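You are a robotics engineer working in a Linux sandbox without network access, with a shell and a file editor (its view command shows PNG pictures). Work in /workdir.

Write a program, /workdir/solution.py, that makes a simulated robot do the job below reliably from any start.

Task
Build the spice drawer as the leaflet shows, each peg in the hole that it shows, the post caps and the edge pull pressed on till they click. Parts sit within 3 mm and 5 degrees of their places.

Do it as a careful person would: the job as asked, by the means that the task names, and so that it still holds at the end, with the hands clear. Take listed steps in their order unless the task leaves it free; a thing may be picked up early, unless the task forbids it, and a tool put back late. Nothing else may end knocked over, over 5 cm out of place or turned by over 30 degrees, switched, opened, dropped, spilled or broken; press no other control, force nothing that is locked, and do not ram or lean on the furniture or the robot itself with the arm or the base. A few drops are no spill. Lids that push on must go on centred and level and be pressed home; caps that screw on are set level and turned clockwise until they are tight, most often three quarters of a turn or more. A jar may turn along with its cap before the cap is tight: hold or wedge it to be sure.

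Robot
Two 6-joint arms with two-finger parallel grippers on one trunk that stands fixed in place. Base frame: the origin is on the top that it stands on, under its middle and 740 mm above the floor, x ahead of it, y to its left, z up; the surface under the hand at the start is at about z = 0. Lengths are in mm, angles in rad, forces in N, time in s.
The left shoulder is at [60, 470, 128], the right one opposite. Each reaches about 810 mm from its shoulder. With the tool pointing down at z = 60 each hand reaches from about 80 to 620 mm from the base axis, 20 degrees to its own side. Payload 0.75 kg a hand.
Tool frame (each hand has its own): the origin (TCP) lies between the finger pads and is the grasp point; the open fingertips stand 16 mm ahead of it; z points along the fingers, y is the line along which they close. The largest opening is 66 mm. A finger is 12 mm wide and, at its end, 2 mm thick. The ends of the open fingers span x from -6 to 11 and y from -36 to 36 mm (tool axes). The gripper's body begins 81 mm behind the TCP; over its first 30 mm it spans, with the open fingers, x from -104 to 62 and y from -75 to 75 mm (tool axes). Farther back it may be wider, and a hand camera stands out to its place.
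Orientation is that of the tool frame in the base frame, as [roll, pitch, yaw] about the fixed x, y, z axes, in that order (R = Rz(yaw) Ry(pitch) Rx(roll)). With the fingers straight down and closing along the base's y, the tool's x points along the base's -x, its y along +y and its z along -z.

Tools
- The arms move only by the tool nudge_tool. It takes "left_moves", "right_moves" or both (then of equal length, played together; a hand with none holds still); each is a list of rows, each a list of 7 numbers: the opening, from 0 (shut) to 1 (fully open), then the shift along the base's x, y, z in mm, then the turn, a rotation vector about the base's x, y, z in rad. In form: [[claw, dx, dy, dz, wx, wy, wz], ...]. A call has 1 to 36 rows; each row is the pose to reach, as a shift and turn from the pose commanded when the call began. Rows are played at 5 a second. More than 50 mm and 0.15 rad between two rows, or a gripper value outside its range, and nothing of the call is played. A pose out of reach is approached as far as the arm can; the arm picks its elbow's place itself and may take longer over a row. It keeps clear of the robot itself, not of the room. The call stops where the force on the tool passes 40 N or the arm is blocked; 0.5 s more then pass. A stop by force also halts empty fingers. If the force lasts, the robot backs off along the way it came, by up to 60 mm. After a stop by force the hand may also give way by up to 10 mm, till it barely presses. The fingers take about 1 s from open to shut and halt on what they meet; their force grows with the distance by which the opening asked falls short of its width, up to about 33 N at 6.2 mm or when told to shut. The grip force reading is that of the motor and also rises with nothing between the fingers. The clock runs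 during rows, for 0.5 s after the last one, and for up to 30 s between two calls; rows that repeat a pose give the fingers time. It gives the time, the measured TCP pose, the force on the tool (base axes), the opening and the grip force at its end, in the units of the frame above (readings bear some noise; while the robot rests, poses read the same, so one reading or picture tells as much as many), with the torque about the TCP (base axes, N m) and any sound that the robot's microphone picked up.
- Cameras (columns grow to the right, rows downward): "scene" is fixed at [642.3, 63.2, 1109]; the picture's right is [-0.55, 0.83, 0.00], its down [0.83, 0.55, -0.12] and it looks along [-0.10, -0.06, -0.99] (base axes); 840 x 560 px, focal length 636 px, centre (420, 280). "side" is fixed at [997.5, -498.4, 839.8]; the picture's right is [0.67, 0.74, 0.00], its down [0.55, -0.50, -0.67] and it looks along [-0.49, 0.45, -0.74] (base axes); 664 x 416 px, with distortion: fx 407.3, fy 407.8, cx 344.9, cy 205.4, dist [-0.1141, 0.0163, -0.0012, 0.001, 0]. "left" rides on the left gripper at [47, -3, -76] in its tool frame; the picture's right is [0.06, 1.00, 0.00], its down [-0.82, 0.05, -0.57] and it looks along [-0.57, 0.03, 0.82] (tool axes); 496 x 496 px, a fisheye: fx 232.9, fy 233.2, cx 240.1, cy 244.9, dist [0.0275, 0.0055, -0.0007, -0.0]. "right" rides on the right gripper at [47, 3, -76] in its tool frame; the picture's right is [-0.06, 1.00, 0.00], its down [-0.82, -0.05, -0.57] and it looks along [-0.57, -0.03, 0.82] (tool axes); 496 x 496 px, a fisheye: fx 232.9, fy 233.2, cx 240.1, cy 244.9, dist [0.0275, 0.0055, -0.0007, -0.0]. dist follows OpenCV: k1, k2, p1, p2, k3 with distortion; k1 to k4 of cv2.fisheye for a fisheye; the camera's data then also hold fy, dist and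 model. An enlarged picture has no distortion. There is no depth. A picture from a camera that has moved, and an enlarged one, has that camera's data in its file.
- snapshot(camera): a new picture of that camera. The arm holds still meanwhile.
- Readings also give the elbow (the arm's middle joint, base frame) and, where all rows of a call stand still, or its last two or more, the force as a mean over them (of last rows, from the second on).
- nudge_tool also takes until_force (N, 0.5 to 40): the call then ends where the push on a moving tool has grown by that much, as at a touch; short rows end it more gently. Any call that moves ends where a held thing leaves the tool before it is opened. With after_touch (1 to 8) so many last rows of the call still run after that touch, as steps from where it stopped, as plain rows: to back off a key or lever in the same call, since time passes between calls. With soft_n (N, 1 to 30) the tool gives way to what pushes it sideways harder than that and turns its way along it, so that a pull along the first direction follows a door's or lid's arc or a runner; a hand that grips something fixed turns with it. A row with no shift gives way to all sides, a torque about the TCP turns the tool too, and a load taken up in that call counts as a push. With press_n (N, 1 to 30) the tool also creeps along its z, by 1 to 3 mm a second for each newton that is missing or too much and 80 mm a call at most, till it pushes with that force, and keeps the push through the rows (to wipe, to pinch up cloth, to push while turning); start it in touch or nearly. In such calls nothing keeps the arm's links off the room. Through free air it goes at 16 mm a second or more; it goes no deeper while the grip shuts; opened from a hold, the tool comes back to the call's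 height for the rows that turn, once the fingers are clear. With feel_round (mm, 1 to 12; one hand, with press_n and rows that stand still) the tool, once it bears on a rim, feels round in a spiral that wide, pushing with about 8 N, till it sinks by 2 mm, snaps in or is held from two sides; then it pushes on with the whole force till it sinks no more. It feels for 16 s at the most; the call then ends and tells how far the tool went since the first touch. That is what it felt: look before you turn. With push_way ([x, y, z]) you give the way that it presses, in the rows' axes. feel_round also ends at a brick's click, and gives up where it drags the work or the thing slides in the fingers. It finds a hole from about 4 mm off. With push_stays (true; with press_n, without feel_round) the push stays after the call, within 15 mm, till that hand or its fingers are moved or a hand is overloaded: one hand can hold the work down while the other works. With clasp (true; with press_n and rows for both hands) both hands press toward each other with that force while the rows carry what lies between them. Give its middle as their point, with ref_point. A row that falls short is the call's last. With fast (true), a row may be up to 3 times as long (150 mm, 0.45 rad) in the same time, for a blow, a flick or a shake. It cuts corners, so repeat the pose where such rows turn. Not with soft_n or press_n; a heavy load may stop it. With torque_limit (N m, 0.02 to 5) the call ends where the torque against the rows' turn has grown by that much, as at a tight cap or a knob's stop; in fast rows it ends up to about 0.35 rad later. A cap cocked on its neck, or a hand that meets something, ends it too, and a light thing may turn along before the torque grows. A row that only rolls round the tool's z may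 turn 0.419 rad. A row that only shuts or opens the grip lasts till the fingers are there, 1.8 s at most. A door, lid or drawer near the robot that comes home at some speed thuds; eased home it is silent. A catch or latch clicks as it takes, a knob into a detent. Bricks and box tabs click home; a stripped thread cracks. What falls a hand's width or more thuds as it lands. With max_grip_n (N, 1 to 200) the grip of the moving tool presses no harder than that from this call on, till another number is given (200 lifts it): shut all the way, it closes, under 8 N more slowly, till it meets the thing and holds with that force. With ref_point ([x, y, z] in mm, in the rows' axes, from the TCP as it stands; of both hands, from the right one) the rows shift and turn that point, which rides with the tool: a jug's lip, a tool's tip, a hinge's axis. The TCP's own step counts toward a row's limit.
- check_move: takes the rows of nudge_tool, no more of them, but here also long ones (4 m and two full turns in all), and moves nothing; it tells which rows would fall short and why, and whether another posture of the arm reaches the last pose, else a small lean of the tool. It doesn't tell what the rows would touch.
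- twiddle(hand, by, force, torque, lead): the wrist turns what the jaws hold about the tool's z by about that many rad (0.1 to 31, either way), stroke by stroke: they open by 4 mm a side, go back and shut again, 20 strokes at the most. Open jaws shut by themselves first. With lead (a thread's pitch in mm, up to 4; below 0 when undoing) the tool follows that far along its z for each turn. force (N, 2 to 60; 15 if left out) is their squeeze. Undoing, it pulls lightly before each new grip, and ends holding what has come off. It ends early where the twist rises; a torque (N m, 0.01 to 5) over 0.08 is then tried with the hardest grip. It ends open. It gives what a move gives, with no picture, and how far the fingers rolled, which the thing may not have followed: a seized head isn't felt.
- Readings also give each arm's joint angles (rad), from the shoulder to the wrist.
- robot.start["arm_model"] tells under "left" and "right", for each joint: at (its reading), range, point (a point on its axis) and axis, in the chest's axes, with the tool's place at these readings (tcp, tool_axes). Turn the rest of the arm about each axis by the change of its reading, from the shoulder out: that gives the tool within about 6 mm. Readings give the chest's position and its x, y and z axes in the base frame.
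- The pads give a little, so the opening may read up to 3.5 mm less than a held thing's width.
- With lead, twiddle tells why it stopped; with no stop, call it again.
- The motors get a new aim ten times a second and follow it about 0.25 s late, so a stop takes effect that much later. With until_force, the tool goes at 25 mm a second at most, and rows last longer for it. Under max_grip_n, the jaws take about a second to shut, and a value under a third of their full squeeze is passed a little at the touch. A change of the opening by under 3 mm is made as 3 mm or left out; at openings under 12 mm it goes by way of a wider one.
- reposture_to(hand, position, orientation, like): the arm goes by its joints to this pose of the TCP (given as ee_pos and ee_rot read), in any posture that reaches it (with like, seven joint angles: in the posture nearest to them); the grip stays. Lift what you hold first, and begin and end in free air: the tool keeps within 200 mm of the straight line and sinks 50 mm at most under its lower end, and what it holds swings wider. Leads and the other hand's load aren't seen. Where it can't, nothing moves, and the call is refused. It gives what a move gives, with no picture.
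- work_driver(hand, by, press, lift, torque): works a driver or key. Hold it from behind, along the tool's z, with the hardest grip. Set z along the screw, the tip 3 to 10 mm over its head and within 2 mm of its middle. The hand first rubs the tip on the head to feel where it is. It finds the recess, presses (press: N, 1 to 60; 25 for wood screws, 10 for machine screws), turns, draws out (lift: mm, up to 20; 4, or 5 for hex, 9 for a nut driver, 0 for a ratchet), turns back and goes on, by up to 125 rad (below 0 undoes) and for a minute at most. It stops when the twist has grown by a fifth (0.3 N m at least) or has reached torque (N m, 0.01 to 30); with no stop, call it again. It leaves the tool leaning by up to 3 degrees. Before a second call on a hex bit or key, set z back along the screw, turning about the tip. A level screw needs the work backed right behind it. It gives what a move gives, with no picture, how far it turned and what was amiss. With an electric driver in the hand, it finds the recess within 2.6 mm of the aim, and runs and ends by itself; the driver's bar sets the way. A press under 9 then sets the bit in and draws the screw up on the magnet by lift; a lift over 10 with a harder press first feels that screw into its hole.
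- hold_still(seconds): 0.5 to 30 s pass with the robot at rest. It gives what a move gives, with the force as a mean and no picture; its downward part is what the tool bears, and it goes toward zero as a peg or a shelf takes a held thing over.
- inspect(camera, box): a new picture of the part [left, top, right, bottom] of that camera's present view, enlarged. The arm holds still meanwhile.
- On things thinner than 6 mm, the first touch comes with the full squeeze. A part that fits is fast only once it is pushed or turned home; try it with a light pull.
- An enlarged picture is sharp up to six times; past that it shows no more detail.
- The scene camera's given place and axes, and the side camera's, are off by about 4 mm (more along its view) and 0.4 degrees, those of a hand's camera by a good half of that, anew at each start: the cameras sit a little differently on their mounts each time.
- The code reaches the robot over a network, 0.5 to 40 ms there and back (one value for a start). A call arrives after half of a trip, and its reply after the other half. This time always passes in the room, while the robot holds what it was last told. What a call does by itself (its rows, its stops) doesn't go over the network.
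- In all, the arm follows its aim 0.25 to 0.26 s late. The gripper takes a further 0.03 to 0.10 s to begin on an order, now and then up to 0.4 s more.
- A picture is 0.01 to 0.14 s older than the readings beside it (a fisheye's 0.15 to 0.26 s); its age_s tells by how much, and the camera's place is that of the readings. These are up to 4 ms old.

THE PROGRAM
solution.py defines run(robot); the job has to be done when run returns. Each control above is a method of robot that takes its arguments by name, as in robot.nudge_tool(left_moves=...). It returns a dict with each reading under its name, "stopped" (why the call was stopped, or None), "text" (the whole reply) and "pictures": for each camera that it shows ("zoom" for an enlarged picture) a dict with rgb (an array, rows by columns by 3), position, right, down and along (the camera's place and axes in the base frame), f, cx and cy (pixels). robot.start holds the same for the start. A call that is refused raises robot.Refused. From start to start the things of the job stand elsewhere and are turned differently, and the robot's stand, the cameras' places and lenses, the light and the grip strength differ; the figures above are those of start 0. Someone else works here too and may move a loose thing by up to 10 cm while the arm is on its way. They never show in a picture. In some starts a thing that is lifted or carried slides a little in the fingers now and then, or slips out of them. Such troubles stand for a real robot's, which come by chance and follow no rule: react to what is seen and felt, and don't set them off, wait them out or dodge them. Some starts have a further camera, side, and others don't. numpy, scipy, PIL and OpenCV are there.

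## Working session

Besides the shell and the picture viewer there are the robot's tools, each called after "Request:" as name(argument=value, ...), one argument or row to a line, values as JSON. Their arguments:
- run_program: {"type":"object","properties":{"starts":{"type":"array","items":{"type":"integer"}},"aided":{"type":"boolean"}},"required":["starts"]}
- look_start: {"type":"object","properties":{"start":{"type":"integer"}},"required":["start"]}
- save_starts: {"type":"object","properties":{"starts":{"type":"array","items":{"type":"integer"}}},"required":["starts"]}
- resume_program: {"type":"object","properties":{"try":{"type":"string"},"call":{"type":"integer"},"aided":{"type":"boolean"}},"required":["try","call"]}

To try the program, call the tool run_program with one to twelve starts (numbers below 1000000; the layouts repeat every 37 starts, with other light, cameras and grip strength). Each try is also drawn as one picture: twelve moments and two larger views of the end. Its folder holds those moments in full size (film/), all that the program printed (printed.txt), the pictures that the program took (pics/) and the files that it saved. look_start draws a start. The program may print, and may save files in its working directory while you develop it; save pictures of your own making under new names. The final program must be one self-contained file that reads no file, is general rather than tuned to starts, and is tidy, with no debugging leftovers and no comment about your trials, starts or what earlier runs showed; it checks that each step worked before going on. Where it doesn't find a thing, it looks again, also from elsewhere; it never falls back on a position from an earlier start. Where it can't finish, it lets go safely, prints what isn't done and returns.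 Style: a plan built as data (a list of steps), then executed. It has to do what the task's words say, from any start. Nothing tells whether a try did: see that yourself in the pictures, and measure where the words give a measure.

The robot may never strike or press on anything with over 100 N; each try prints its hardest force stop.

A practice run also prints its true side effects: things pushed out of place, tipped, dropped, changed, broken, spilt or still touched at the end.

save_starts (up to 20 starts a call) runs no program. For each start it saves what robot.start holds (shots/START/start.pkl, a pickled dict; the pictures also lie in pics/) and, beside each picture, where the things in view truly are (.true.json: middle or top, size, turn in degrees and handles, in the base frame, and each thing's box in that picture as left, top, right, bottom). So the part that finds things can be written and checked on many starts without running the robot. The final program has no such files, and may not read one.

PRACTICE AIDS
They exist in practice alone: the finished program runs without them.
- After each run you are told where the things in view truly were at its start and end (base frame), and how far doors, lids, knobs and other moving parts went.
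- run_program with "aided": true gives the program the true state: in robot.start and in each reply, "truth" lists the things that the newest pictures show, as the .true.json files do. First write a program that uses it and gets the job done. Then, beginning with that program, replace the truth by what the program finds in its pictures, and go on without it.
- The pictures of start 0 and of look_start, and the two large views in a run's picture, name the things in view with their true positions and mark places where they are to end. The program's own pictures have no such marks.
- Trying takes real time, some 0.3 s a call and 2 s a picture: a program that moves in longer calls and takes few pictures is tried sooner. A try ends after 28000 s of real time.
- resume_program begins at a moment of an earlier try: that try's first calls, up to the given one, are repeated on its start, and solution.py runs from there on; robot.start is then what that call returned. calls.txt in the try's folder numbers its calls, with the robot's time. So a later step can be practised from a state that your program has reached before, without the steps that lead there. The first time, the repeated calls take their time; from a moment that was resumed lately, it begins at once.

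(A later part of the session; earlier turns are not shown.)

View /workdir/v/m0.jpg

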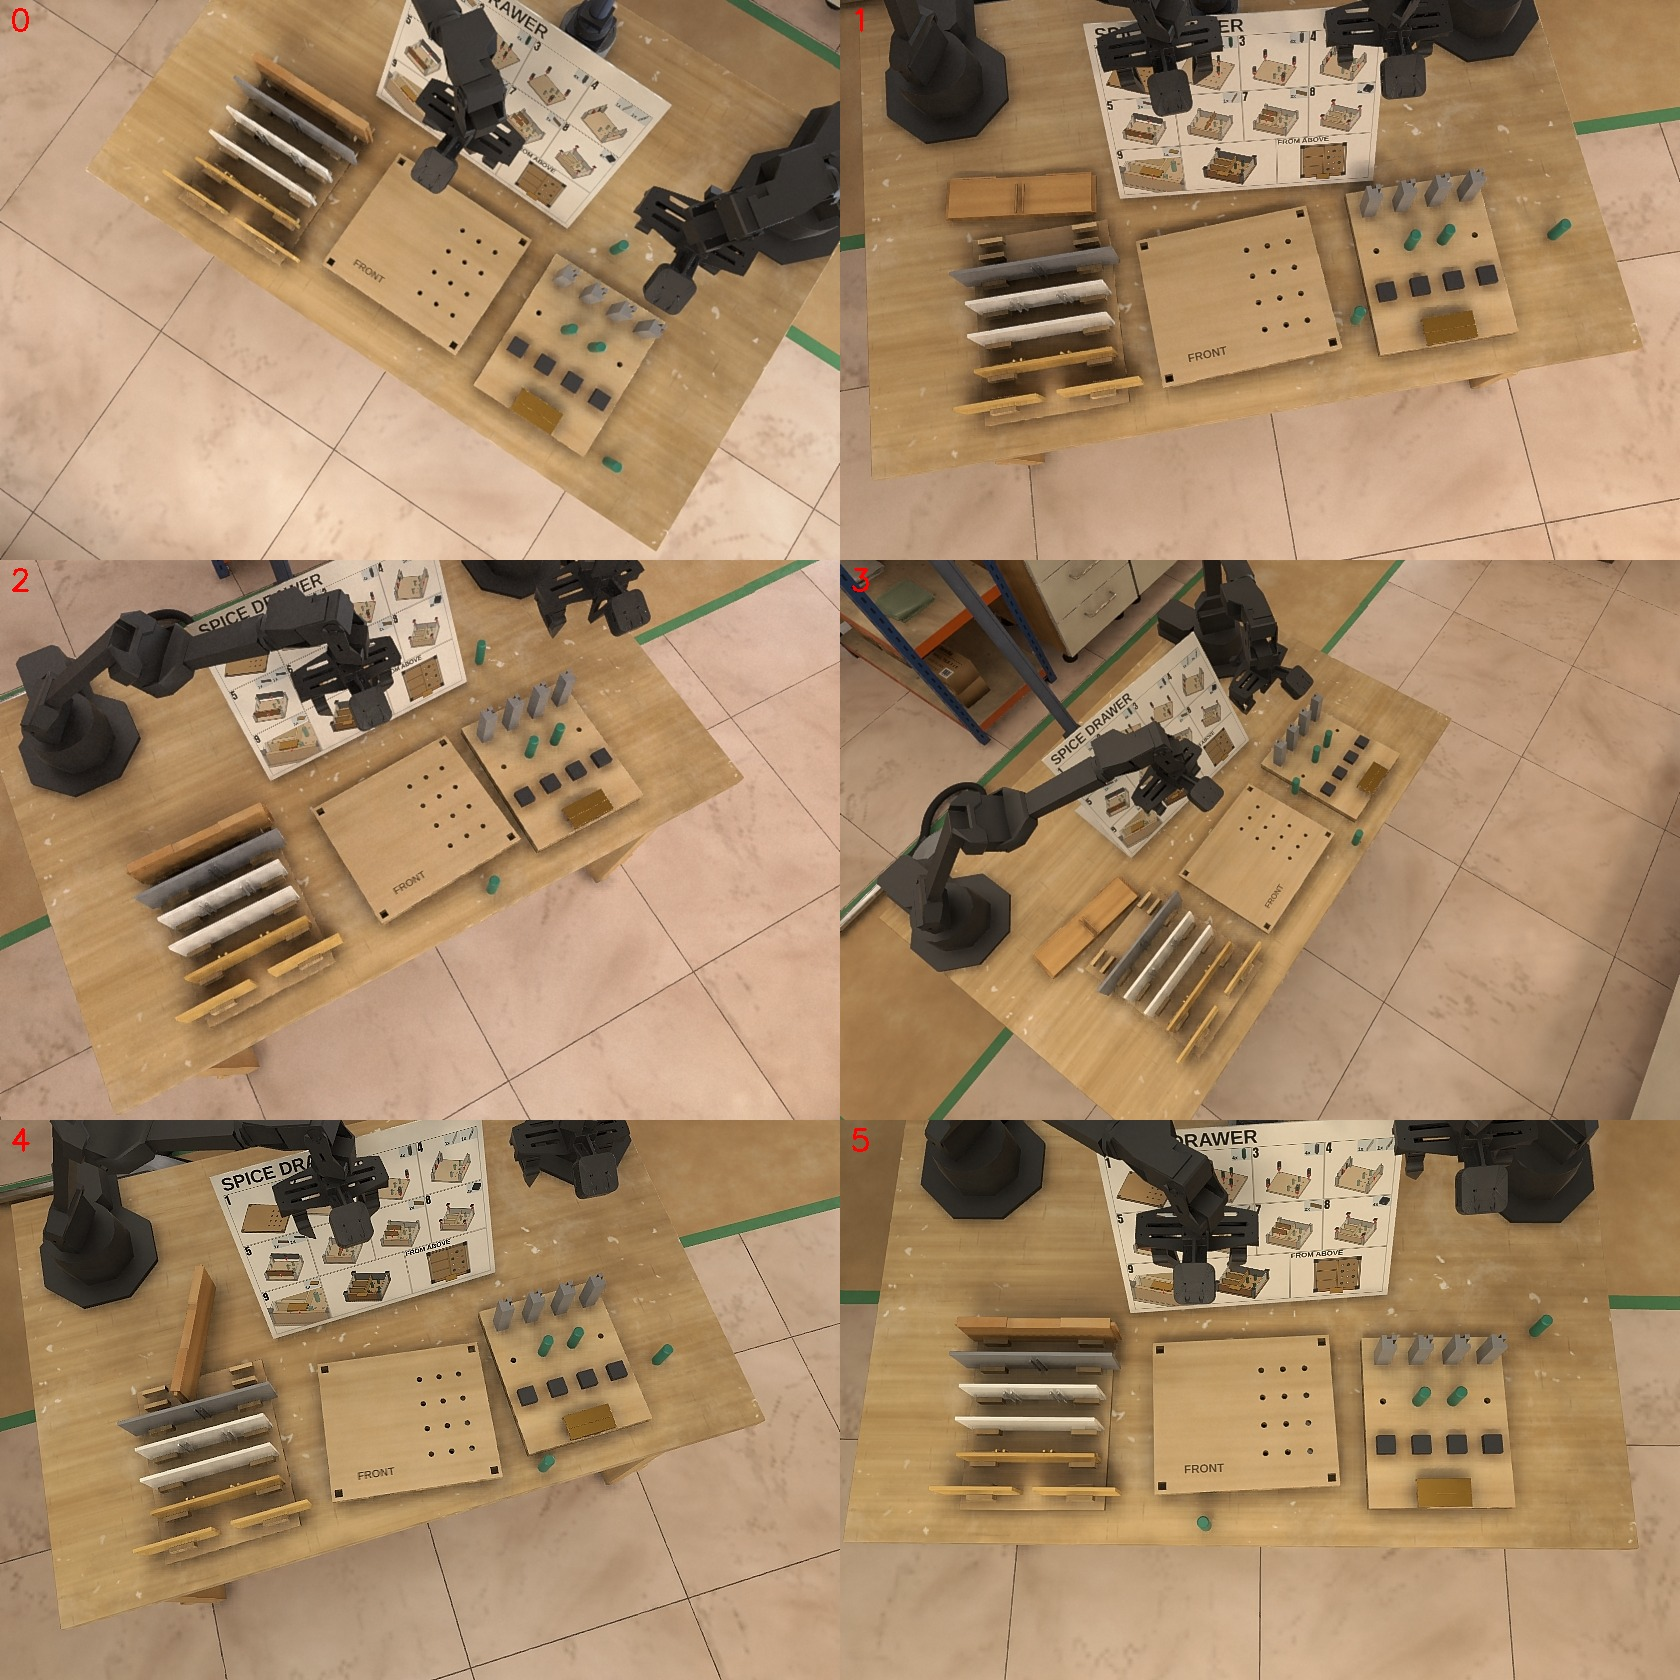

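```bash
cd /workdir; cat > /tmp/a.py <<'E'
import pickle, json, numpy as np
for i in range(37):
    th={}
    s=pickle.load(open(f'shots/{i}/start.pkl','rb'))
    t=json.load(open(f'shots/{i}/pics/000_scene.true.json'))['things']
    f=lambda n:[ (tuple(int(c) for c in x['centre']),int(x['yaw']),x['tilt']) for x in t if x['name']==n]
    b=f('drawer bottom')[0]
    print(i,len(t),len(s['pictures']),'B',b[0][:2],b[1],'P',f('corner post')[0][0][:2],f('corner post')[0][1],'pegs',[p[0] if p[0][2]!=34 else p[0][:2] for p in f('jar peg') if p[0][2]!=41],'back',f('back panel')[0][:2],'oak',f('oak front panel'))
E
python3 /tmp/a.py
```

```text
0 16 4 B (489, -21) 89 P (401, 197) 91 pegs [(304, 250), (619, 429)] back ((427, -335, 44), 90) oak [((372, -335, 44), 90, 0)]
1 16 4 B (512, -37) 93 P (410, 194) 90 pegs [(499, 483), (583, 140)] back ((428, -335, 44), 90) oak [((287, -360, 11), -97, 90)]
2 16 4 B (504, 0) 94 P (410, 194) 90 pegs [(666, 59), (258, 272)] back ((427, -335, 44), 90) oak [((372, -335, 44), 90, 0)]
3 16 4 B (503, 19) 91 P (407, 249) 90 pegs [(483, 205), (670, 172)] back ((427, -285, 44), 90) oak [((292, -322, 11), -98, 90)]
4 16 4 B (530, -11) 82 P (410, 194) 90 pegs [(671, 181), (549, 436)] back ((427, -335, 44), 90) oak [((289, -324, 41), 161, 3)]
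5 16 4 B (499, -16) 93 P (409, 199) 91 pegs [(671, -71), (360, 448)] back ((427, -335, 44), 90) oak [((372, -335, 44), 90, 0)]
6 16 4 B (535, -14) 99 P (410, 194) 90 pegs [(513, 441), (374, 415)] back ((427, -335, 44), 90) oak [((372, -335, 44), 90, 0)]
7 16 4 B (520, -22) 91 P (407, 204) 89 pegs [(672, -92), (333, 209)] back ((427, -335, 44), 90) oak [((281, -405, 35), -92, 0)]
8 16 4 B (487, -64) 93 P (410, 144) 90 pegs [(658, 51), (378, 376)] back ((427, -385, 44), 90) oak [((307, -447, 41), -137, 4)]
9 16 4 B (524, -83) 95 P (410, 144) 90 pegs [(507, 368), (344, 62)] back ((427, -385, 44), 90) oak [((372, -385, 44), 90, 0)]
10 16 4 B (516, -38) 88 P (410, 194) 90 pegs [(676, 243), (327, 339)] back ((427, -335, 44), 90) oak [((372, -335, 44), 90, 0)]
11 16 4 B (479, -62) 91 P (405, 147) 88 pegs [(654, -120), (651, 50)] back ((428, -385, 44), 90) oak [((372, -385, 44), 90, 0)]
12 16 4 B (499, -3) 90 P (410, 194) 90 pegs [(220, 316), (335, 393)] back ((427, -335, 44), 90) oak [((372, -335, 44), 90, 0)]
13 16 4 B (481, -38) 88 P (410, 194) 90 pegs [(509, 443), (224, 252)] back ((427, -335, 44), 90) oak [((287, -327, 41), 166, 3)]
14 16 4 B (493, -1) 92 P (405, 200) 90 pegs [(651, 133), (225, 273)] back ((427, -335, 44), 90) oak [((286, -335, 41), 14, 3)]
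15 16 4 B (450, -88) 91 P (360, 144) 90 pegs [(622, 55), (226, 198)] back ((377, -385, 44), 90) oak [((322, -385, 44), 90, 0)]
16 16 4 B (490, -52) 89 P (410, 144) 90 pegs [(642, -37), (322, 183)] back ((427, -385, 44), 90) oak [((372, -385, 44), 90, 0)]
17 16 4 B (493, -23) 97 P (410, 194) 90 pegs [(685, 110), (464, 476)] back ((427, -335, 44), 90) oak [((372, -335, 44), 90, 0)]
18 16 4 B (478, -45) 88 P (410, 194) 90 pegs [(628, -83), (682, 263)] back ((427, -335, 44), 90) oak [((314, -393, 35), -67, 0)]
19 16 4 B (498, -59) 86 P (410, 144) 90 pegs [(334, 264), (663, 55)] back ((427, -385, 44), 90) oak [((372, -385, 44), 90, 0)]
20 16 4 B (532, -59) 81 P (410, 144) 90 pegs [(528, 427), (338, 241)] back ((427, -385, 44), 90) oak [((211, -445, 35), 112, 0)]
21 16 4 B (453, -67) 84 P (350, 155) 89 pegs [(617, 71), (175, 171)] back ((377, -385, 44), 90) oak [((322, -385, 44), 90, 0)]
22 16 4 B (452, -69) 91 P (360, 144) 90 pegs [(385, 376), (288, 399)] back ((377, -385, 44), 90) oak [((197, -428, 35), -73, 0)]
23 16 4 B (477, -12) 94 P (405, 199) 90 pegs [(585, 490), (636, 23)] back ((427, -335, 44), 90) oak [((250, -367, 35), -58, 0)]
24 16 4 B (487, -64) 95 P (410, 144) 90 pegs [(222, 248), (661, 380)] back ((427, -385, 44), 90) oak [((372, -385, 44), 90, 0)]
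25 16 4 B (461, -82) 86 P (360, 144) 90 pegs [(528, 92), (200, 325)] back ((377, -385, 44), 90) oak [((322, -385, 44), 90, 0)]
26 16 4 B (538, -14) 86 P (410, 194) 90 pegs [(429, 438), (289, 277)] back ((427, -335, 44), 90) oak [((372, -335, 44), 90, 0)]
27 16 4 B (525, 48) 87 P (410, 244) 90 pegs [(386, 502), (573, 475)] back ((427, -285, 44), 90) oak [((267, -362, 35), 72, 0)]
28 16 4 B (490, 1) 87 P (400, 205) 88 pegs [(681, -30), (328, 270)] back ((428, -335, 44), 90) oak [((284, -394, 35), -52, 0)]
29 16 4 B (478, -14) 83 P (410, 194) 90 pegs [(196, 386), (683, 280)] back ((427, -335, 44), 90) oak [((372, -335, 44), 90, 0)]
30 16 4 B (486, -59) 88 P (408, 144) 92 pegs [(670, 17), (173, 161)] back ((428, -385, 44), 90) oak [((372, -385, 44), 90, 0)]
31 16 4 B (500, -70) 90 P (410, 144) 90 pegs [(648, -99), (413, 374)] back ((427, -385, 44), 90) oak [((372, -385, 44), 90, 0)]
32 16 4 B (500, -38) 89 P (410, 194) 90 pegs [(328, 379), (521, 476)] back ((428, -335, 44), 90) oak [((372, -335, 44), 90, 0)]
33 16 4 B (480, -31) 89 P (408, 192) 90 pegs [(642, 78), (274, 292)] back ((427, -335, 44), 90) oak [((224, -394, 35), -64, 0)]
34 16 4 B (488, -78) 93 P (410, 144) 90 pegs [(676, -19), (643, 69)] back ((427, -385, 44), 90) oak [((372, -385, 44), 90, 0)]
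35 16 4 B (491, 61) 89 P (410, 294) 90 pegs [(530, 233), (686, 367)] back ((428, -235, 44), 90) oak [((284, -280, 41), 30, 3)]
36 16 4 B (496, -40) 92 P (403, 191) 91 pegs [(413, 433), (664, 98)] back ((427, -335, 44), 90) oak [((291, -389, 40), -127, 4)]
```

```bash
cd /workdir; cat > solution.py <<'E'
import numpy as np
def run(robot):
    s=robot.start
    # move both hands out of the way
    r=s['right_ee_pos']; l=s['left_ee_pos']
    tr=np.array([330,-380,260])-r; tl=np.array([330,400,260])-l
    n=12
    a=robot.nudge_tool(left_moves=[[1,*(tl*(i+1)/n),0,0,0] for i in range(n)], right_moves=[[1,*(tr*(i+1)/n),0,0,0] for i in range(n)])
    print(a['text']); print(a.keys(), a['pictures'].keys())
    a=robot.snapshot(camera='scene'); print(a['text']); print(a.keys())
    p=a['pictures']['scene']
    def box(P,w):
        d=np.array(P)-p['position']; z=d@p['along']
        u=p['cx']+p['f']*(d@p['right'])/z; v=p['cy']+p['f']*(d@p['down'])/z
        h=w*p['f']/z/2
        return [int(max(0,u-h*1.5)),int(max(0,v-h)),int(min(840,u+h*1.5)),int(min(560,v+h))]
    for P,w in [((260,0,80),330),((290,-120,50),140),((290,0,50),140),((290,120,50),140),((230,-120,110),140),((230,0,110),140),((230,120,110),140),((500,-335,40),330),((500,280,30),300),((500,0,20),300),((410,280,60),150),((580,280,30),150),((400,-335,60),170),((500,-335,60),170),((600,-335,60),170)]:
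        a=robot.inspect(camera='scene',box=box(P,w)); print(a['text'], {k:(v if k!='rgb' else v.shape) for k,v in a['pictures']['zoom'].items()})
E
```

```text
(no output)
```

Request:
run_program(
  starts=[5],
  aided=true,
)

```text
start 5: the program ran to its end; ended at 4 s after 17 calls; force stops 0; side effects: none; picture: runs/003_start5/film.png
truly, at the start (base frame, mm): drawer bottom middle [499.0, -16.0, 11.0], turned 93.0 degrees; corner post middle [409.0, 199.0, 52.0], turned 91.0 degrees; corner post middle [408.0, 253.0, 52.0], turned 91.0 degrees; corner post middle [408.0, 307.0, 52.0], turned 91.0 degrees; corner post middle [407.0, 361.0, 52.0], turned 91.0 degrees; jar peg middle [671.0, -71.0, 34.0], turned -95.0 degrees; jar peg middle [478.0, 254.0, 41.0], turned 91.0 degrees; jar peg middle [478.0, 308.0, 41.0], turned 91.0 degrees; jar peg middle [360.0, 448.0, 34.0], turned -54.0 degrees; short divider middle [625.0, -410.0, 36.0], turned 90.0 degrees; short divider middle [625.0, -260.0, 36.0], turned 90.0 degrees; long divider middle [572.0, -335.0, 36.0], turned 90.0 degrees; plain side panel middle [525.0, -335.0, 44.0], turned 90.0 degrees; ribbed side panel middle [477.0, -335.0, 44.0], turned 90.0 degrees; back panel middle [427.0, -335.0, 44.0], turned 90.0 degrees; oak front panel middle [372.0, -335.0, 44.0], turned 90.0 degrees
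truly, at the end (base frame, mm): drawer bottom middle [499.0, -16.0, 11.0], turned 93.0 degrees; corner post middle [409.0, 199.0, 52.0], turned 91.0 degrees; corner post middle [408.0, 253.0, 52.0], turned 91.0 degrees; corner post middle [408.0, 307.0, 52.0], turned 91.0 degrees; corner post middle [407.0, 361.0, 52.0], turned 91.0 degrees; jar peg middle [671.0, -71.0, 34.0], turned -95.0 degrees; jar peg middle [478.0, 254.0, 41.0], turned 91.0 degrees; jar peg middle [478.0, 308.0, 41.0], turned 91.0 degrees; jar peg middle [360.0, 448.0, 34.0], turned -54.0 degrees; short divider middle [625.0, -410.0, 36.0], turned 90.0 degrees; short divider middle [625.0, -260.0, 36.0], turned 90.0 degrees; long divider middle [572.0, -335.0, 36.0], turned 90.0 degrees; plain side panel middle [525.0, -335.0, 44.0], turned 90.0 degrees; ribbed side panel middle [477.0, -335.0, 44.0], turned 90.0 degrees; back panel middle [427.0, -335.0, 44.0], turned 90.0 degrees; oak front panel middle [372.0, -335.0, 44.0], turned 90.0 degrees
: 4460.8, 'cx': -55.2, 'cy': 1319.3, 'age_s': 0.04, 'rgb': (560, 840, 3)}
2.60 times; it has an f, cx and cy of its own {'position': array([ 765.1,    7.9, 1123.8]), 'right': array([-0.0154,  0.9999,  0.    ]), 'down': array([ 0.9673,  0.0149, -0.2532]), 'along': array([-0.2531, -0.0039, -0.9674]), 'f': 1895.0, 'cx': 995.6, 'cy': 260.5, 'age_s': 0.037, 'rgb': (560, 840, 3)}
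2.89 times; it has an f, cx and cy of its own {'position': array([ 765.1,    7.9, 1123.8]), 'right': array([-0.0154,  0.9999,  0.    ]), 'down': array([ 0.9673,  0.0149, -0.2532]), 'along': array([-0.2531, -0.0039, -0.9674]), 'f': 2100.1, 'cx': -95.3, 'cy': 236.7, 'age_s': 0.033, 'rgb': (560, 840, 3)}
2.92 times; it has an f, cx and cy of its own {'position': array([ 765.1,    7.9, 1123.8]), 'right': array([-0.0154,  0.9999,  0.    ]), 'down': array([ 0.9673,  0.0149, -0.2532]), 'along': array([-0.2531, -0.0039, -0.9674]), 'f': 2122.0, 'cx': 428.8, 'cy': 239.2, 'age_s': 0.04, 'rgb': (560, 840, 3)}
5.71 times; it has an f, cx and cy of its own {'position': array([ 765.1,    7.9, 1123.8]), 'right': array([-0.0154,  0.9999,  0.    ]), 'down': array([ 0.9673,  0.0149, -0.2532]), 'along': array([-0.2531, -0.0039, -0.9674]), 'f': 4157.4, 'cx': -608.6, 'cy': 542.9, 'age_s': 0.047, 'rgb': (560, 840, 3)}
5.66 times; it has an f, cx and cy of its own {'position': array([ 765.1,    7.9, 1123.8]), 'right': array([-0.0154,  0.9999,  0.    ]), 'down': array([ 0.9673,  0.0149, -0.2532]), 'along': array([-0.2531, -0.0039, -0.9674]), 'f': 4115.4, 'cx': -603.8, 'cy': -96.2, 'age_s': 0.02, 'rgb': (560, 840, 3)}
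5.06 times; it has an f, cx and cy of its own {'position': array([ 765.1,    7.9, 1123.8]), 'right': array([-0.0154,  0.9999,  0.    ]), 'down': array([ 0.9673,  0.0149, -0.2532]), 'along': array([-0.2531, -0.0039, -0.9674]), 'f': 3681.5, 'cx': 1528.2, 'cy': 573.5, 'age_s': 0.027, 'rgb': (560, 840, 3)}
4.96 times; it has an f, cx and cy of its own {'position': array([ 765.1,    7.9, 1123.8]), 'right': array([-0.0154,  0.9999,  0.    ]), 'down': array([ 0.9673,  0.0149, -0.2532]), 'along': array([-0.2531, -0.0039, -0.9674]), 'f': 3605.5, 'cx': 1537.5, 'cy': 257.7, 'age_s': 0.024, 'rgb': (560, 840, 3)}
4.86 times; it has an f, cx and cy of its own {'position': array([ 765.1,    7.9, 1123.8]), 'right': array([-0.0154,  0.9999,  0.    ]), 'down': array([ 0.9673,  0.0149, -0.2532]), 'along': array([-0.2531, -0.0039, -0.9674]), 'f': 3532.5, 'cx': 1544.0, 'cy': -62.3, 'age_s': 0.03, 'rgb': (560, 840, 3)}
```

```bash
cd /workdir; ls runs/003_start5 runs/003_start5/pics; head -c 3000 runs/003_start5/printed.txt; cat runs/003_start5/calls.txt | head -5
cat > mont.py <<'E'
import sys, cv2, numpy as np
def mont(files,out,cols=2,scale=1.0,label=True):
    ims=[cv2.imread(f) if isinstance(f,str) else f for f in files]
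    h=max(i.shape[0] for i in ims); w=max(i.shape[1] for i in ims)
    P=[]
    for f,i in zip(files,ims):
        c=np.zeros((h,w,3),np.uint8); c[:i.shape[0],:i.shape[1]]=i
        if scale!=1: c=cv2.resize(c,None,fx=scale,fy=scale,interpolation=cv2.INTER_AREA if scale<1 else cv2.INTER_CUBIC)
        if label and isinstance(f,str): cv2.putText(c,f.split('/')[-1][:-4],(4,14),0,0.45,(0,255,255),1)
        P.append(c)
    while len(P)%cols: P.append(np.zeros_like(P[0]))
    cv2.imwrite(out,np.vstack([np.hstack(P[j:j+cols]) for j in range(0,len(P),cols)]),[1,92])
if __name__=='__main__':
    mont(sys.argv[4:],sys.argv[1],int(sys.argv[2]),float(sys.argv[3]))
E
```

```text
runs/003_start5:
calls.txt
film
film.png
pics
printed.txt
solution.py

runs/003_start5/pics:
000_left.json
000_left.png
000_right.json
000_right.png
000_scene.json
000_scene.png
000_side.json
000_side.png
002_scene.json
002_scene.png
003_zoom.json
003_zoom.png
004_zoom.json
004_zoom.png
005_zoom.json
005_zoom.png
006_zoom.json
006_zoom.png
007_zoom.json
007_zoom.png
008_zoom.json
008_zoom.png
009_zoom.json
009_zoom.png
010_zoom.json
010_zoom.png
011_zoom.json
011_zoom.png
012_zoom.json
012_zoom.png
013_zoom.json
013_zoom.png
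014_zoom.json
014_zoom.png
015_zoom.json
015_zoom.png
016_zoom.json
016_zoom.png
017_zoom.json
017_zoom.png
time: 3.0
left_ee_pos: [330.0, 400.0, 261.3]
left_ee_rot: [3.138, -0.023, 3.14]
left_wrist_force: [2.1, 0.0, 0.5]
left_torque: [0.01, -0.01, 0.03]
left_width: 65.9
left_grasp_force: 0.1
left_joint angles: [0.251, -0.246, 0.0, 1.724, 0.003, 1.686, 0.251]
left_elbow: [45.0, 474.0, 434.0]
right_ee_pos: [332.2, -380.5, 264.9]
right_ee_rot: [-3.137, -0.016, -3.135]
right_wrist_force: [3.0, 1.1, 1.5]
right_torque: [0.01, -0.03, -0.02]
right_width: 65.9
right_grasp_force: 0.1
right_joint angles: [0.318, -0.223, 0.0, 1.691, 0.0, 1.691, 0.309]
right_elbow: [51.8, -473.1, 434.0]
left joints allow a turn about the tool's z of: [3.316, -2.793]
right joints allow a turn about the tool's z of: [2.618, -3.316]
chest position: [-0.0, -0.0, 128.1]
chest axes: [[1.0, 0.0, 0.0], [0.0, 1.0, 0.0], [0.0, 0.0, 1.0]]
dict_keys(['stopped', 'text', 'time', 'left_ee_pos', 'left_ee_rot', 'left_wrist_force', 'left_torque', 'left_width', 'left_grasp_force', 'left_joint angles', 'left_elbow', 'right_ee_pos', 'right_ee_rot', 'right_wrist_force', 'right_torque', 'right_width', 'right_grasp_force', 'right_joint angles', 'right_elbow', "left joints allow a turn about the tool's z of", "right joints allow a turn about the tool's z of", 'chest position', 'chest axes', 'truth', 'pictures']) dict_keys([])
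taken
dict_keys(['stopped', 'text', 'taken', 'truth', 'pictures'])
2.64 times; it has an f, cx and cy of its own {'position': array([ 765.1,    7.9, 1123.8]), 'right': array([-0.0154,  0.9999,  0.    ]), 'down': array([ 0.9673,  0.0149, -0.2532]), 'along': array([-0.2531, -0.0039, -0.9674]), 'f': 1921.8, 'cx': 421.3, 'cy': 660.4, 'age_s': 0.043, 'rgb': (560, 840, 3)}
6.36 times; it has an f, cx and cy of its own {'position': array([ 765.1,    7.9, 1123.8]), 'right': array([-0.0154,  0.9999,  0.    ]), 'down': array([ 0.9673,  0.0149, -0.2532]), 'along': array([-0.2531, -0.0039, -0.9674]), 'f': 4629.8, 'cx': 903.6, 'cy': 1040.5, 'age_s': 0.026, 'rgb': (560, 840, 3)}
6.36 times; it has an f, cx and cy of its own {'position': array([ 765.1,    7.9, 1123.8]), 'right': array([-0.0154,  0.9999,  0.    ]), 'down': array([ 0.9673,  0.0149, -0.2532]), 'along': array([-0.2531, -0.0039, -0.9674]), 'f': 4629.8, 'cx': 426.4, 'cy': 1030.9, 'age_s': 0.023, 'rgb': (560, 840, 3)}
6.36 times; it has an f, cx and cy of its own {'position': array([ 765.1,    7.9, 1123.8]), 'right': array([-0.0154,  0.9999,  0.    ]), 'down': array([ 0.9673,  0.0149, -0.2532]), 'along': array([-0.2531, -0.0039, -0.9674]), 'f': 4629.8, 'cx': -54.1, 'cy': 1024.5, 'age_s': 0.02, 'rgb': (560, 840, 3)}
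6.13 times; it has an f, cx and cy of its own {'position': array([ 765.1,    7.9, 1123.8]), 'right': array([-0.0154,  0.9999,  0.    ]), 'down': array([ 0.9673,  0.0149, -0.2532]), 'along': array([-0.2531, -0.0039, -0.9674]), 'f': 4460.8, 'cx': 901.3, 'cy': 1331.5, 'age_s': 0.027, 'rgb': (560, 840, 3)}
6.13 times; it has an f, cx and cy of its own {'position': array([ 765.1,    7.9, 1123.8]), 'right': array([-0.0154,  0.9999,  1 3.0 s nudge_tool
2 3.0 s snapshot
3 3.0 s inspect
4 3.1 s inspect
5 3.1 s inspect
```

```bash
cd /workdir; P=runs/003_start5/pics; python3 mont.py v/a.jpg 2 1 $P/00{3,4,5,6,7,8}_zoom.png; python3 mont.py v/b.jpg 2 1 $P/0{09,10,11,12,13,14}_zoom.png;  python3 mont.py v/c.jpg 2 1 $P/0{15,16,17}_zoom.png
```

```text
(no output)
```

View /workdir/v/a.jpg

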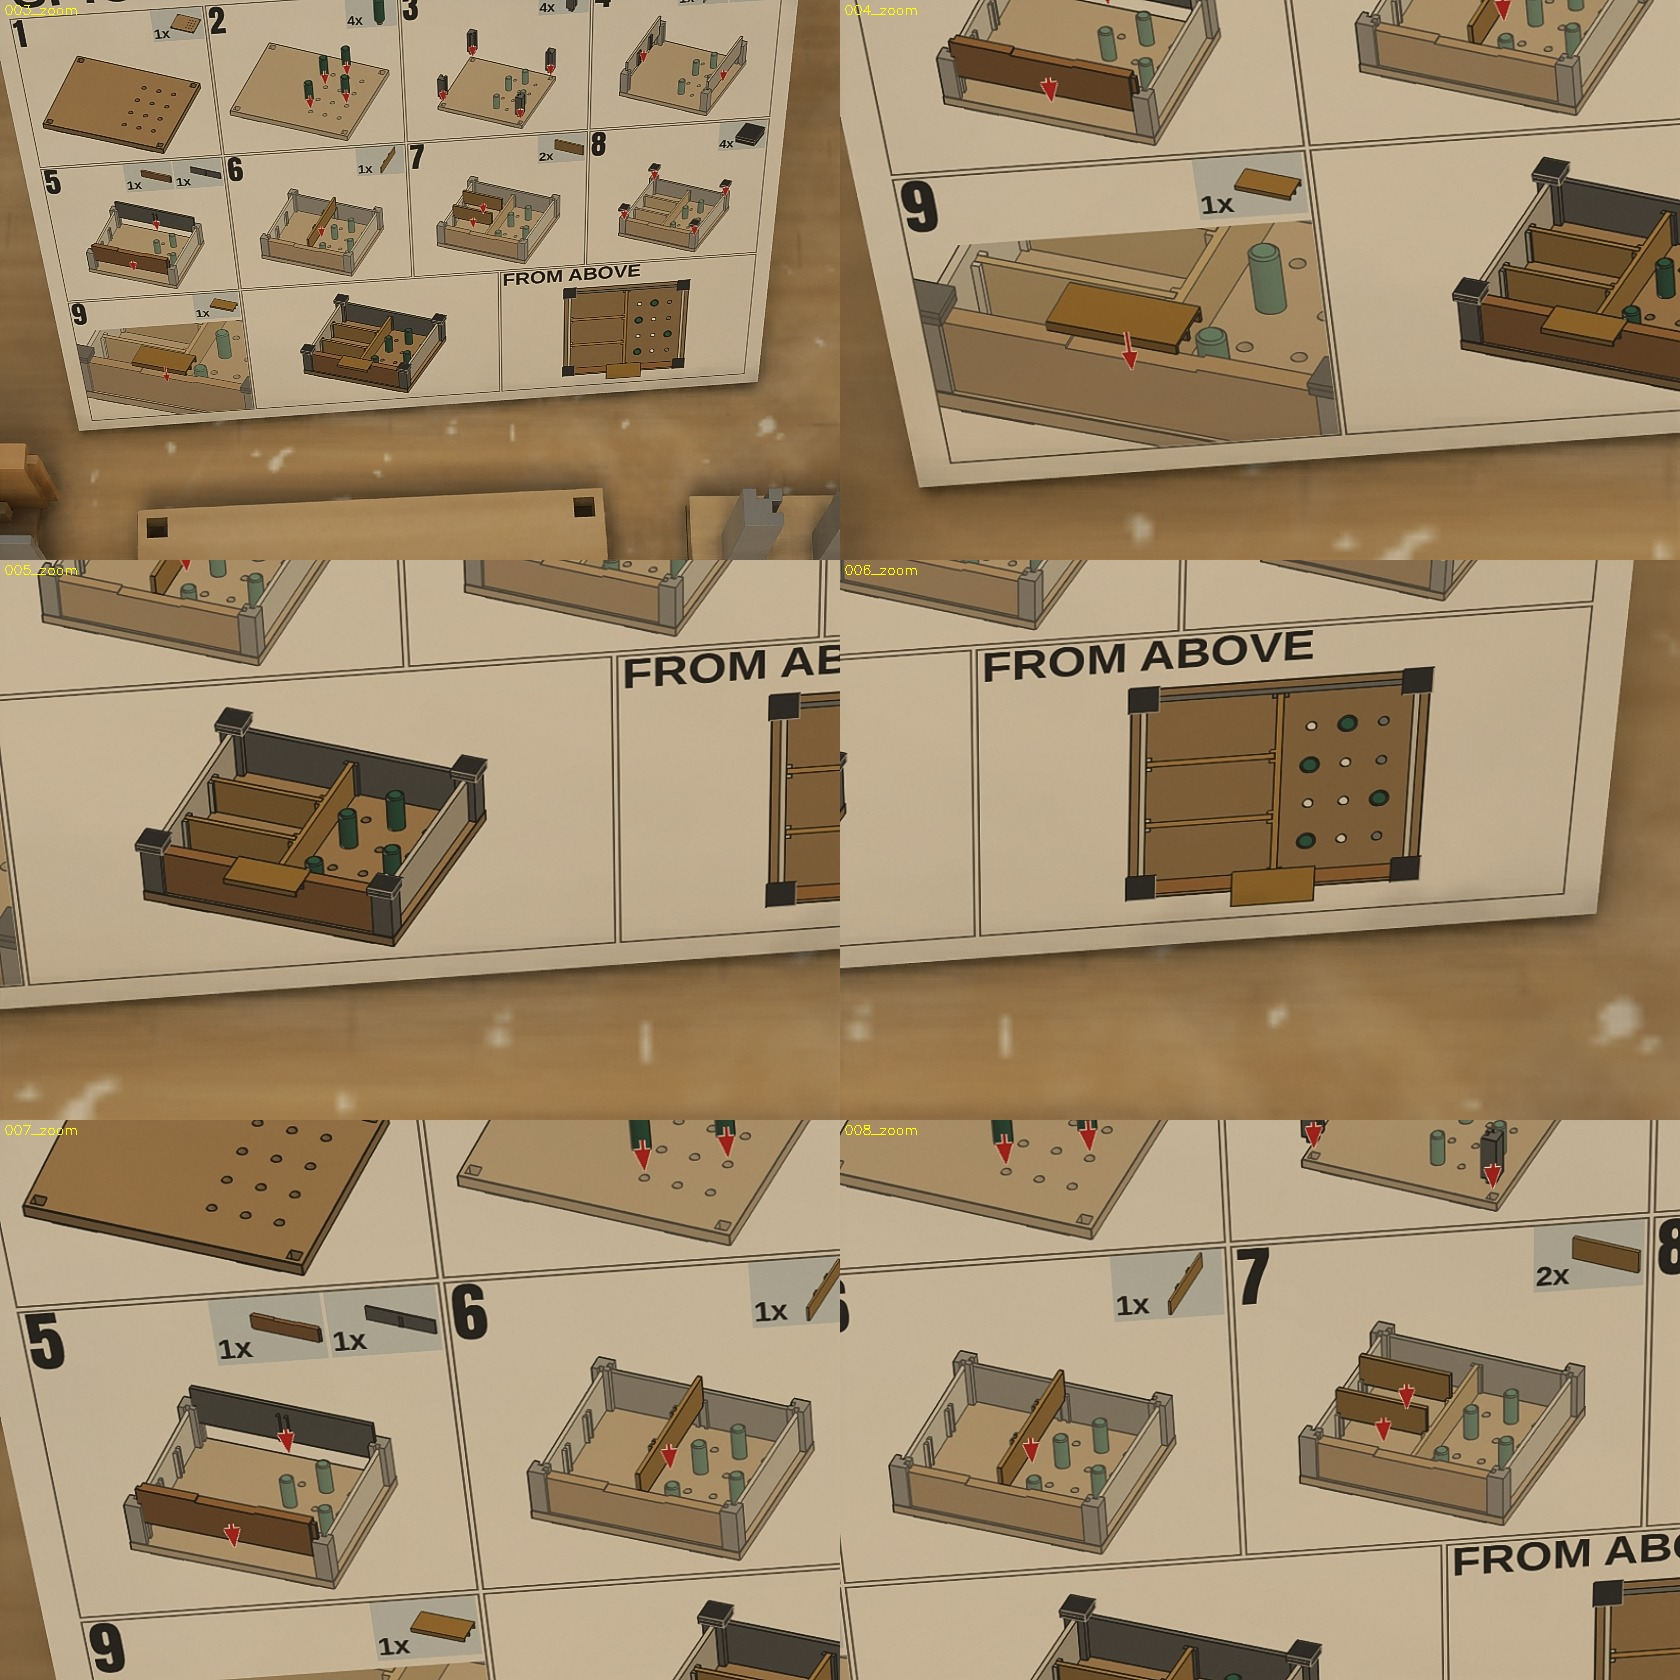

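View /workdir/v/b.jpg

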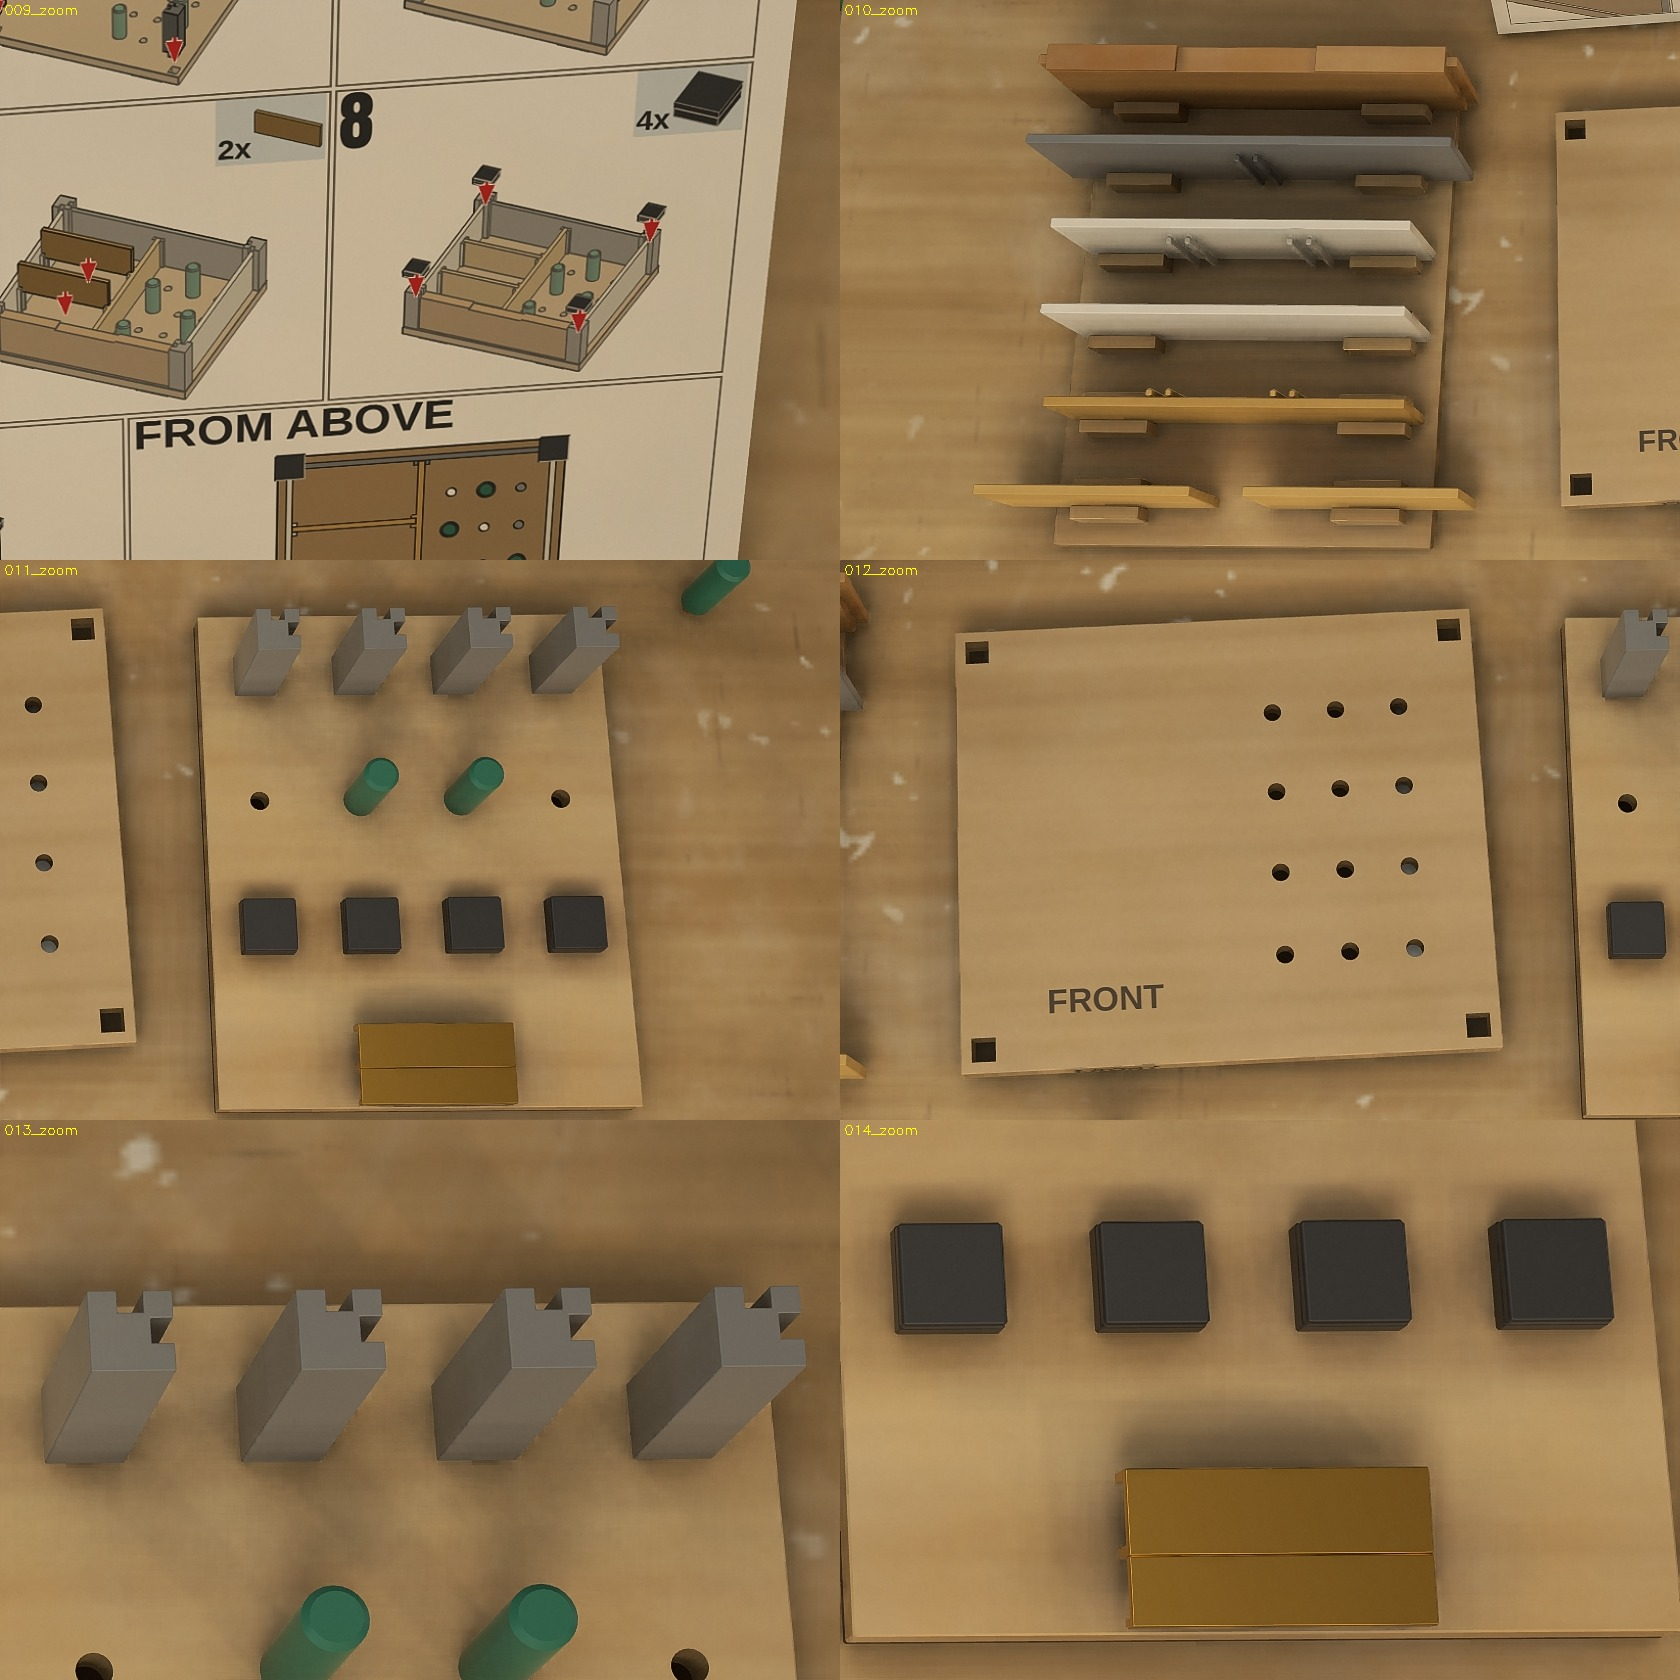

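View /workdir/v/c.jpg

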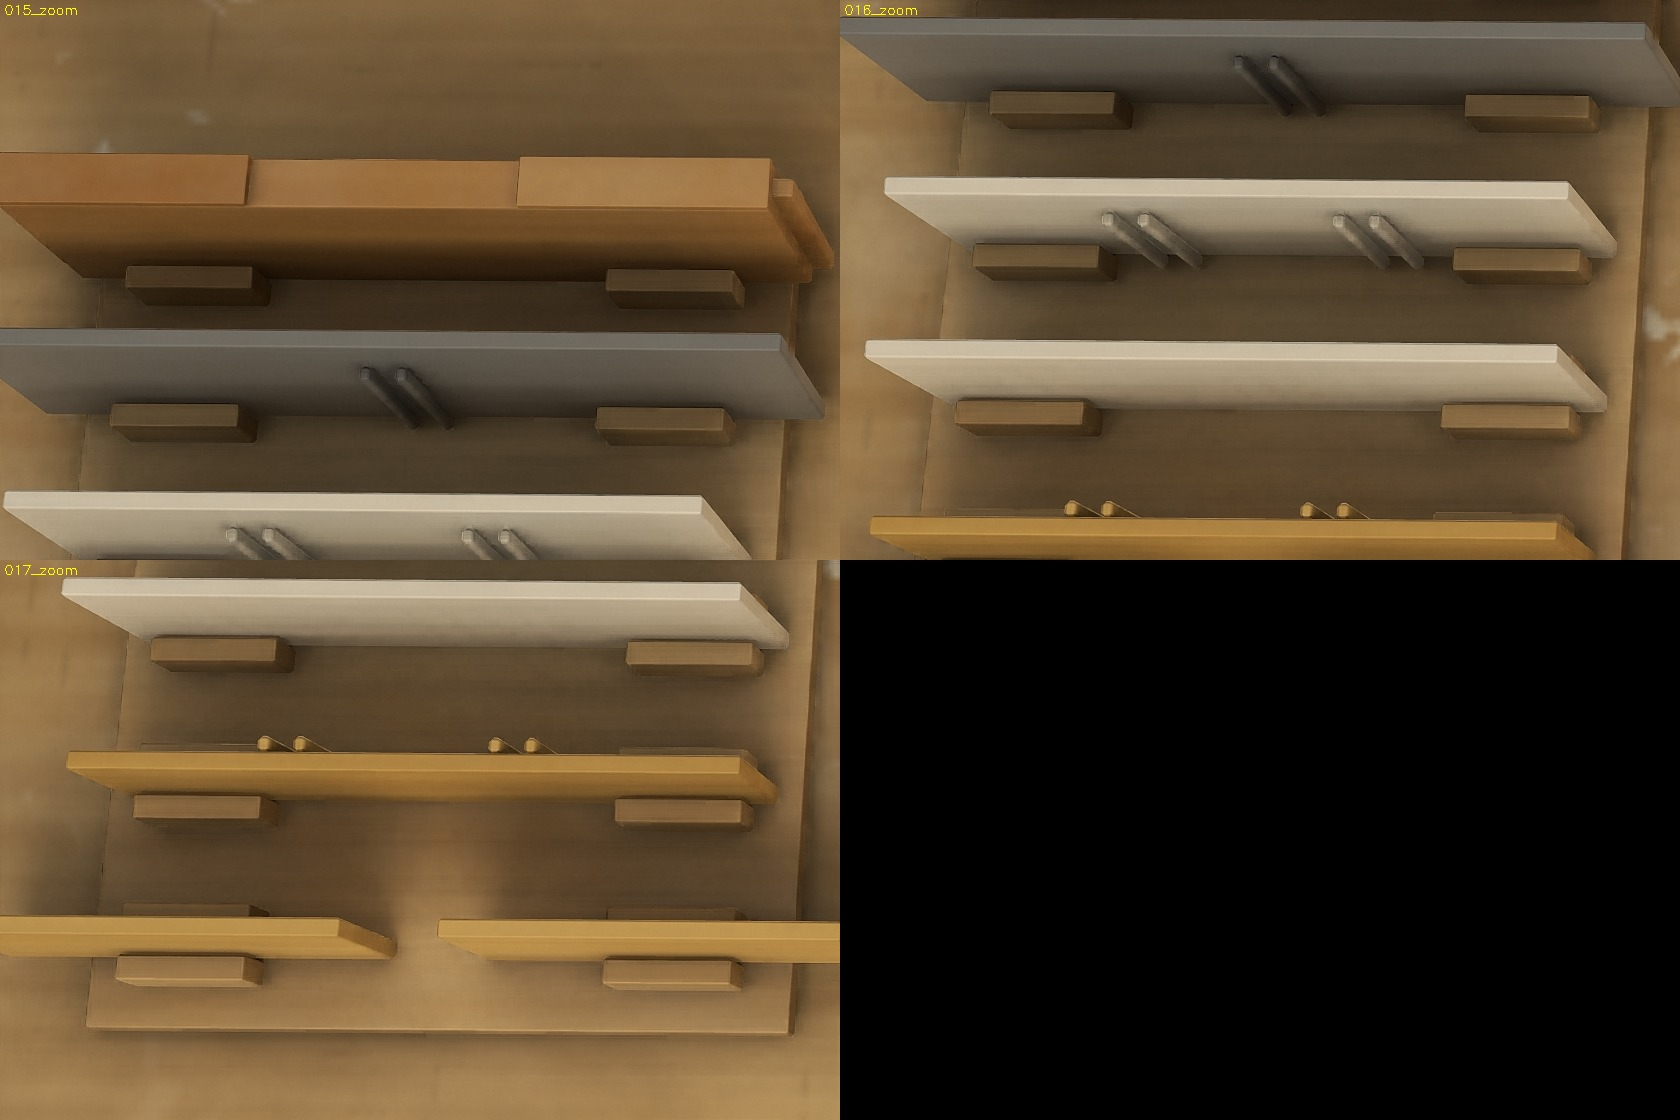

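```bash
cd /workdir; cat > solution.py <<'E'
import numpy as np, os, sys, time
from scipy.spatial.transform import Rotation as Rot
def pose(a,h): return np.array(a[h+'_ee_pos']), Rot.from_euler('xyz',a[h+'_ee_rot'])
def run(robot):
    print(os.getcwd(), os.listdir('.'), os.path.exists('/workdir/mont.py'), os.cpu_count(), sys.version)
    a=robot.start
    print(a.keys())
    D=Rot.from_euler('xyz',[np.pi,0,np.pi])
    cmd={h:pose(a,h) for h in ('left','right')}
    def go(h,p,R,claw=1,hold=0,step=25,**kw):
        nonlocal a
        p0,R0=cmd[h]; d=np.array(p)-p0; w=(R*R0.inv()).as_rotvec()
        n=int(max(1,np.ceil(np.linalg.norm(d)/step),np.ceil(np.linalg.norm(w)/.12)))
        rows=[[claw,*(d*(i+1)/n),*(w*(i+1)/n)] for i in range(n)]
        rows+=[rows[-1]]*hold
        t=time.time()
        a=robot.nudge_tool(**{h+'_moves':rows},**kw)
        cmd[h]=(np.array(p,float),R)
        q,Q=pose(a,h)
        print(h,'t',a['time'],'cmd',np.round(p,1),'err',np.round(q-p,1),'rot',np.round(np.degrees((Q*R.inv()).as_rotvec()),2),'F',a[h+'_wrist_force'],a['stopped'],'%.2f'%(time.time()-t))
    def snap(c):
        t=time.time(); r=robot.snapshot(camera=c); print('snap %.2f'%(time.time()-t)); return r
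    go('right',[330,-380,260],D)
    go('left',[480,0,200],D); snap('left'); snap('scene')
    go('left',[480,0,130],D); snap('left')
    for box in ([140,60,340,260],[200,100,283,183],[0,100,160,260],[100,100,400,300]):
        t=time.time(); r=robot.inspect(camera='left',box=box); print(time.time()-t,r['text'], {k:(v if k!='rgb' else v.shape) for k,v in r['pictures']['zoom'].items()})
    p=np.array([480,0,130.])
    for ax in range(3):
        for d in [0.5,0.5,0.5,0.5,1,1,1,2,2,-0.5,-0.5,-0.5,-0.5,-1,-1,-1,-2,-2]:
            p[ax]+=d; go('left',p,D)
    for i in range(3):
        a=robot.hold_still(seconds=1); print(a['left_ee_pos'],a['left_ee_rot'],a['left_wrist_force'])
    print(a['left_ee_pos'],a['left_joint angles'])
    for d in ([20,0,0],[-20,0,0],[0,20,0],[0,-20,0],[0,0,20],[0,0,-20]):
        go('left',p+d,D); go('left',p,D); 
    go('left',[500,280,170],D); snap('left')
    go('right',[500,-335,170],D); snap('right')
E
```

```text
(no output)
```

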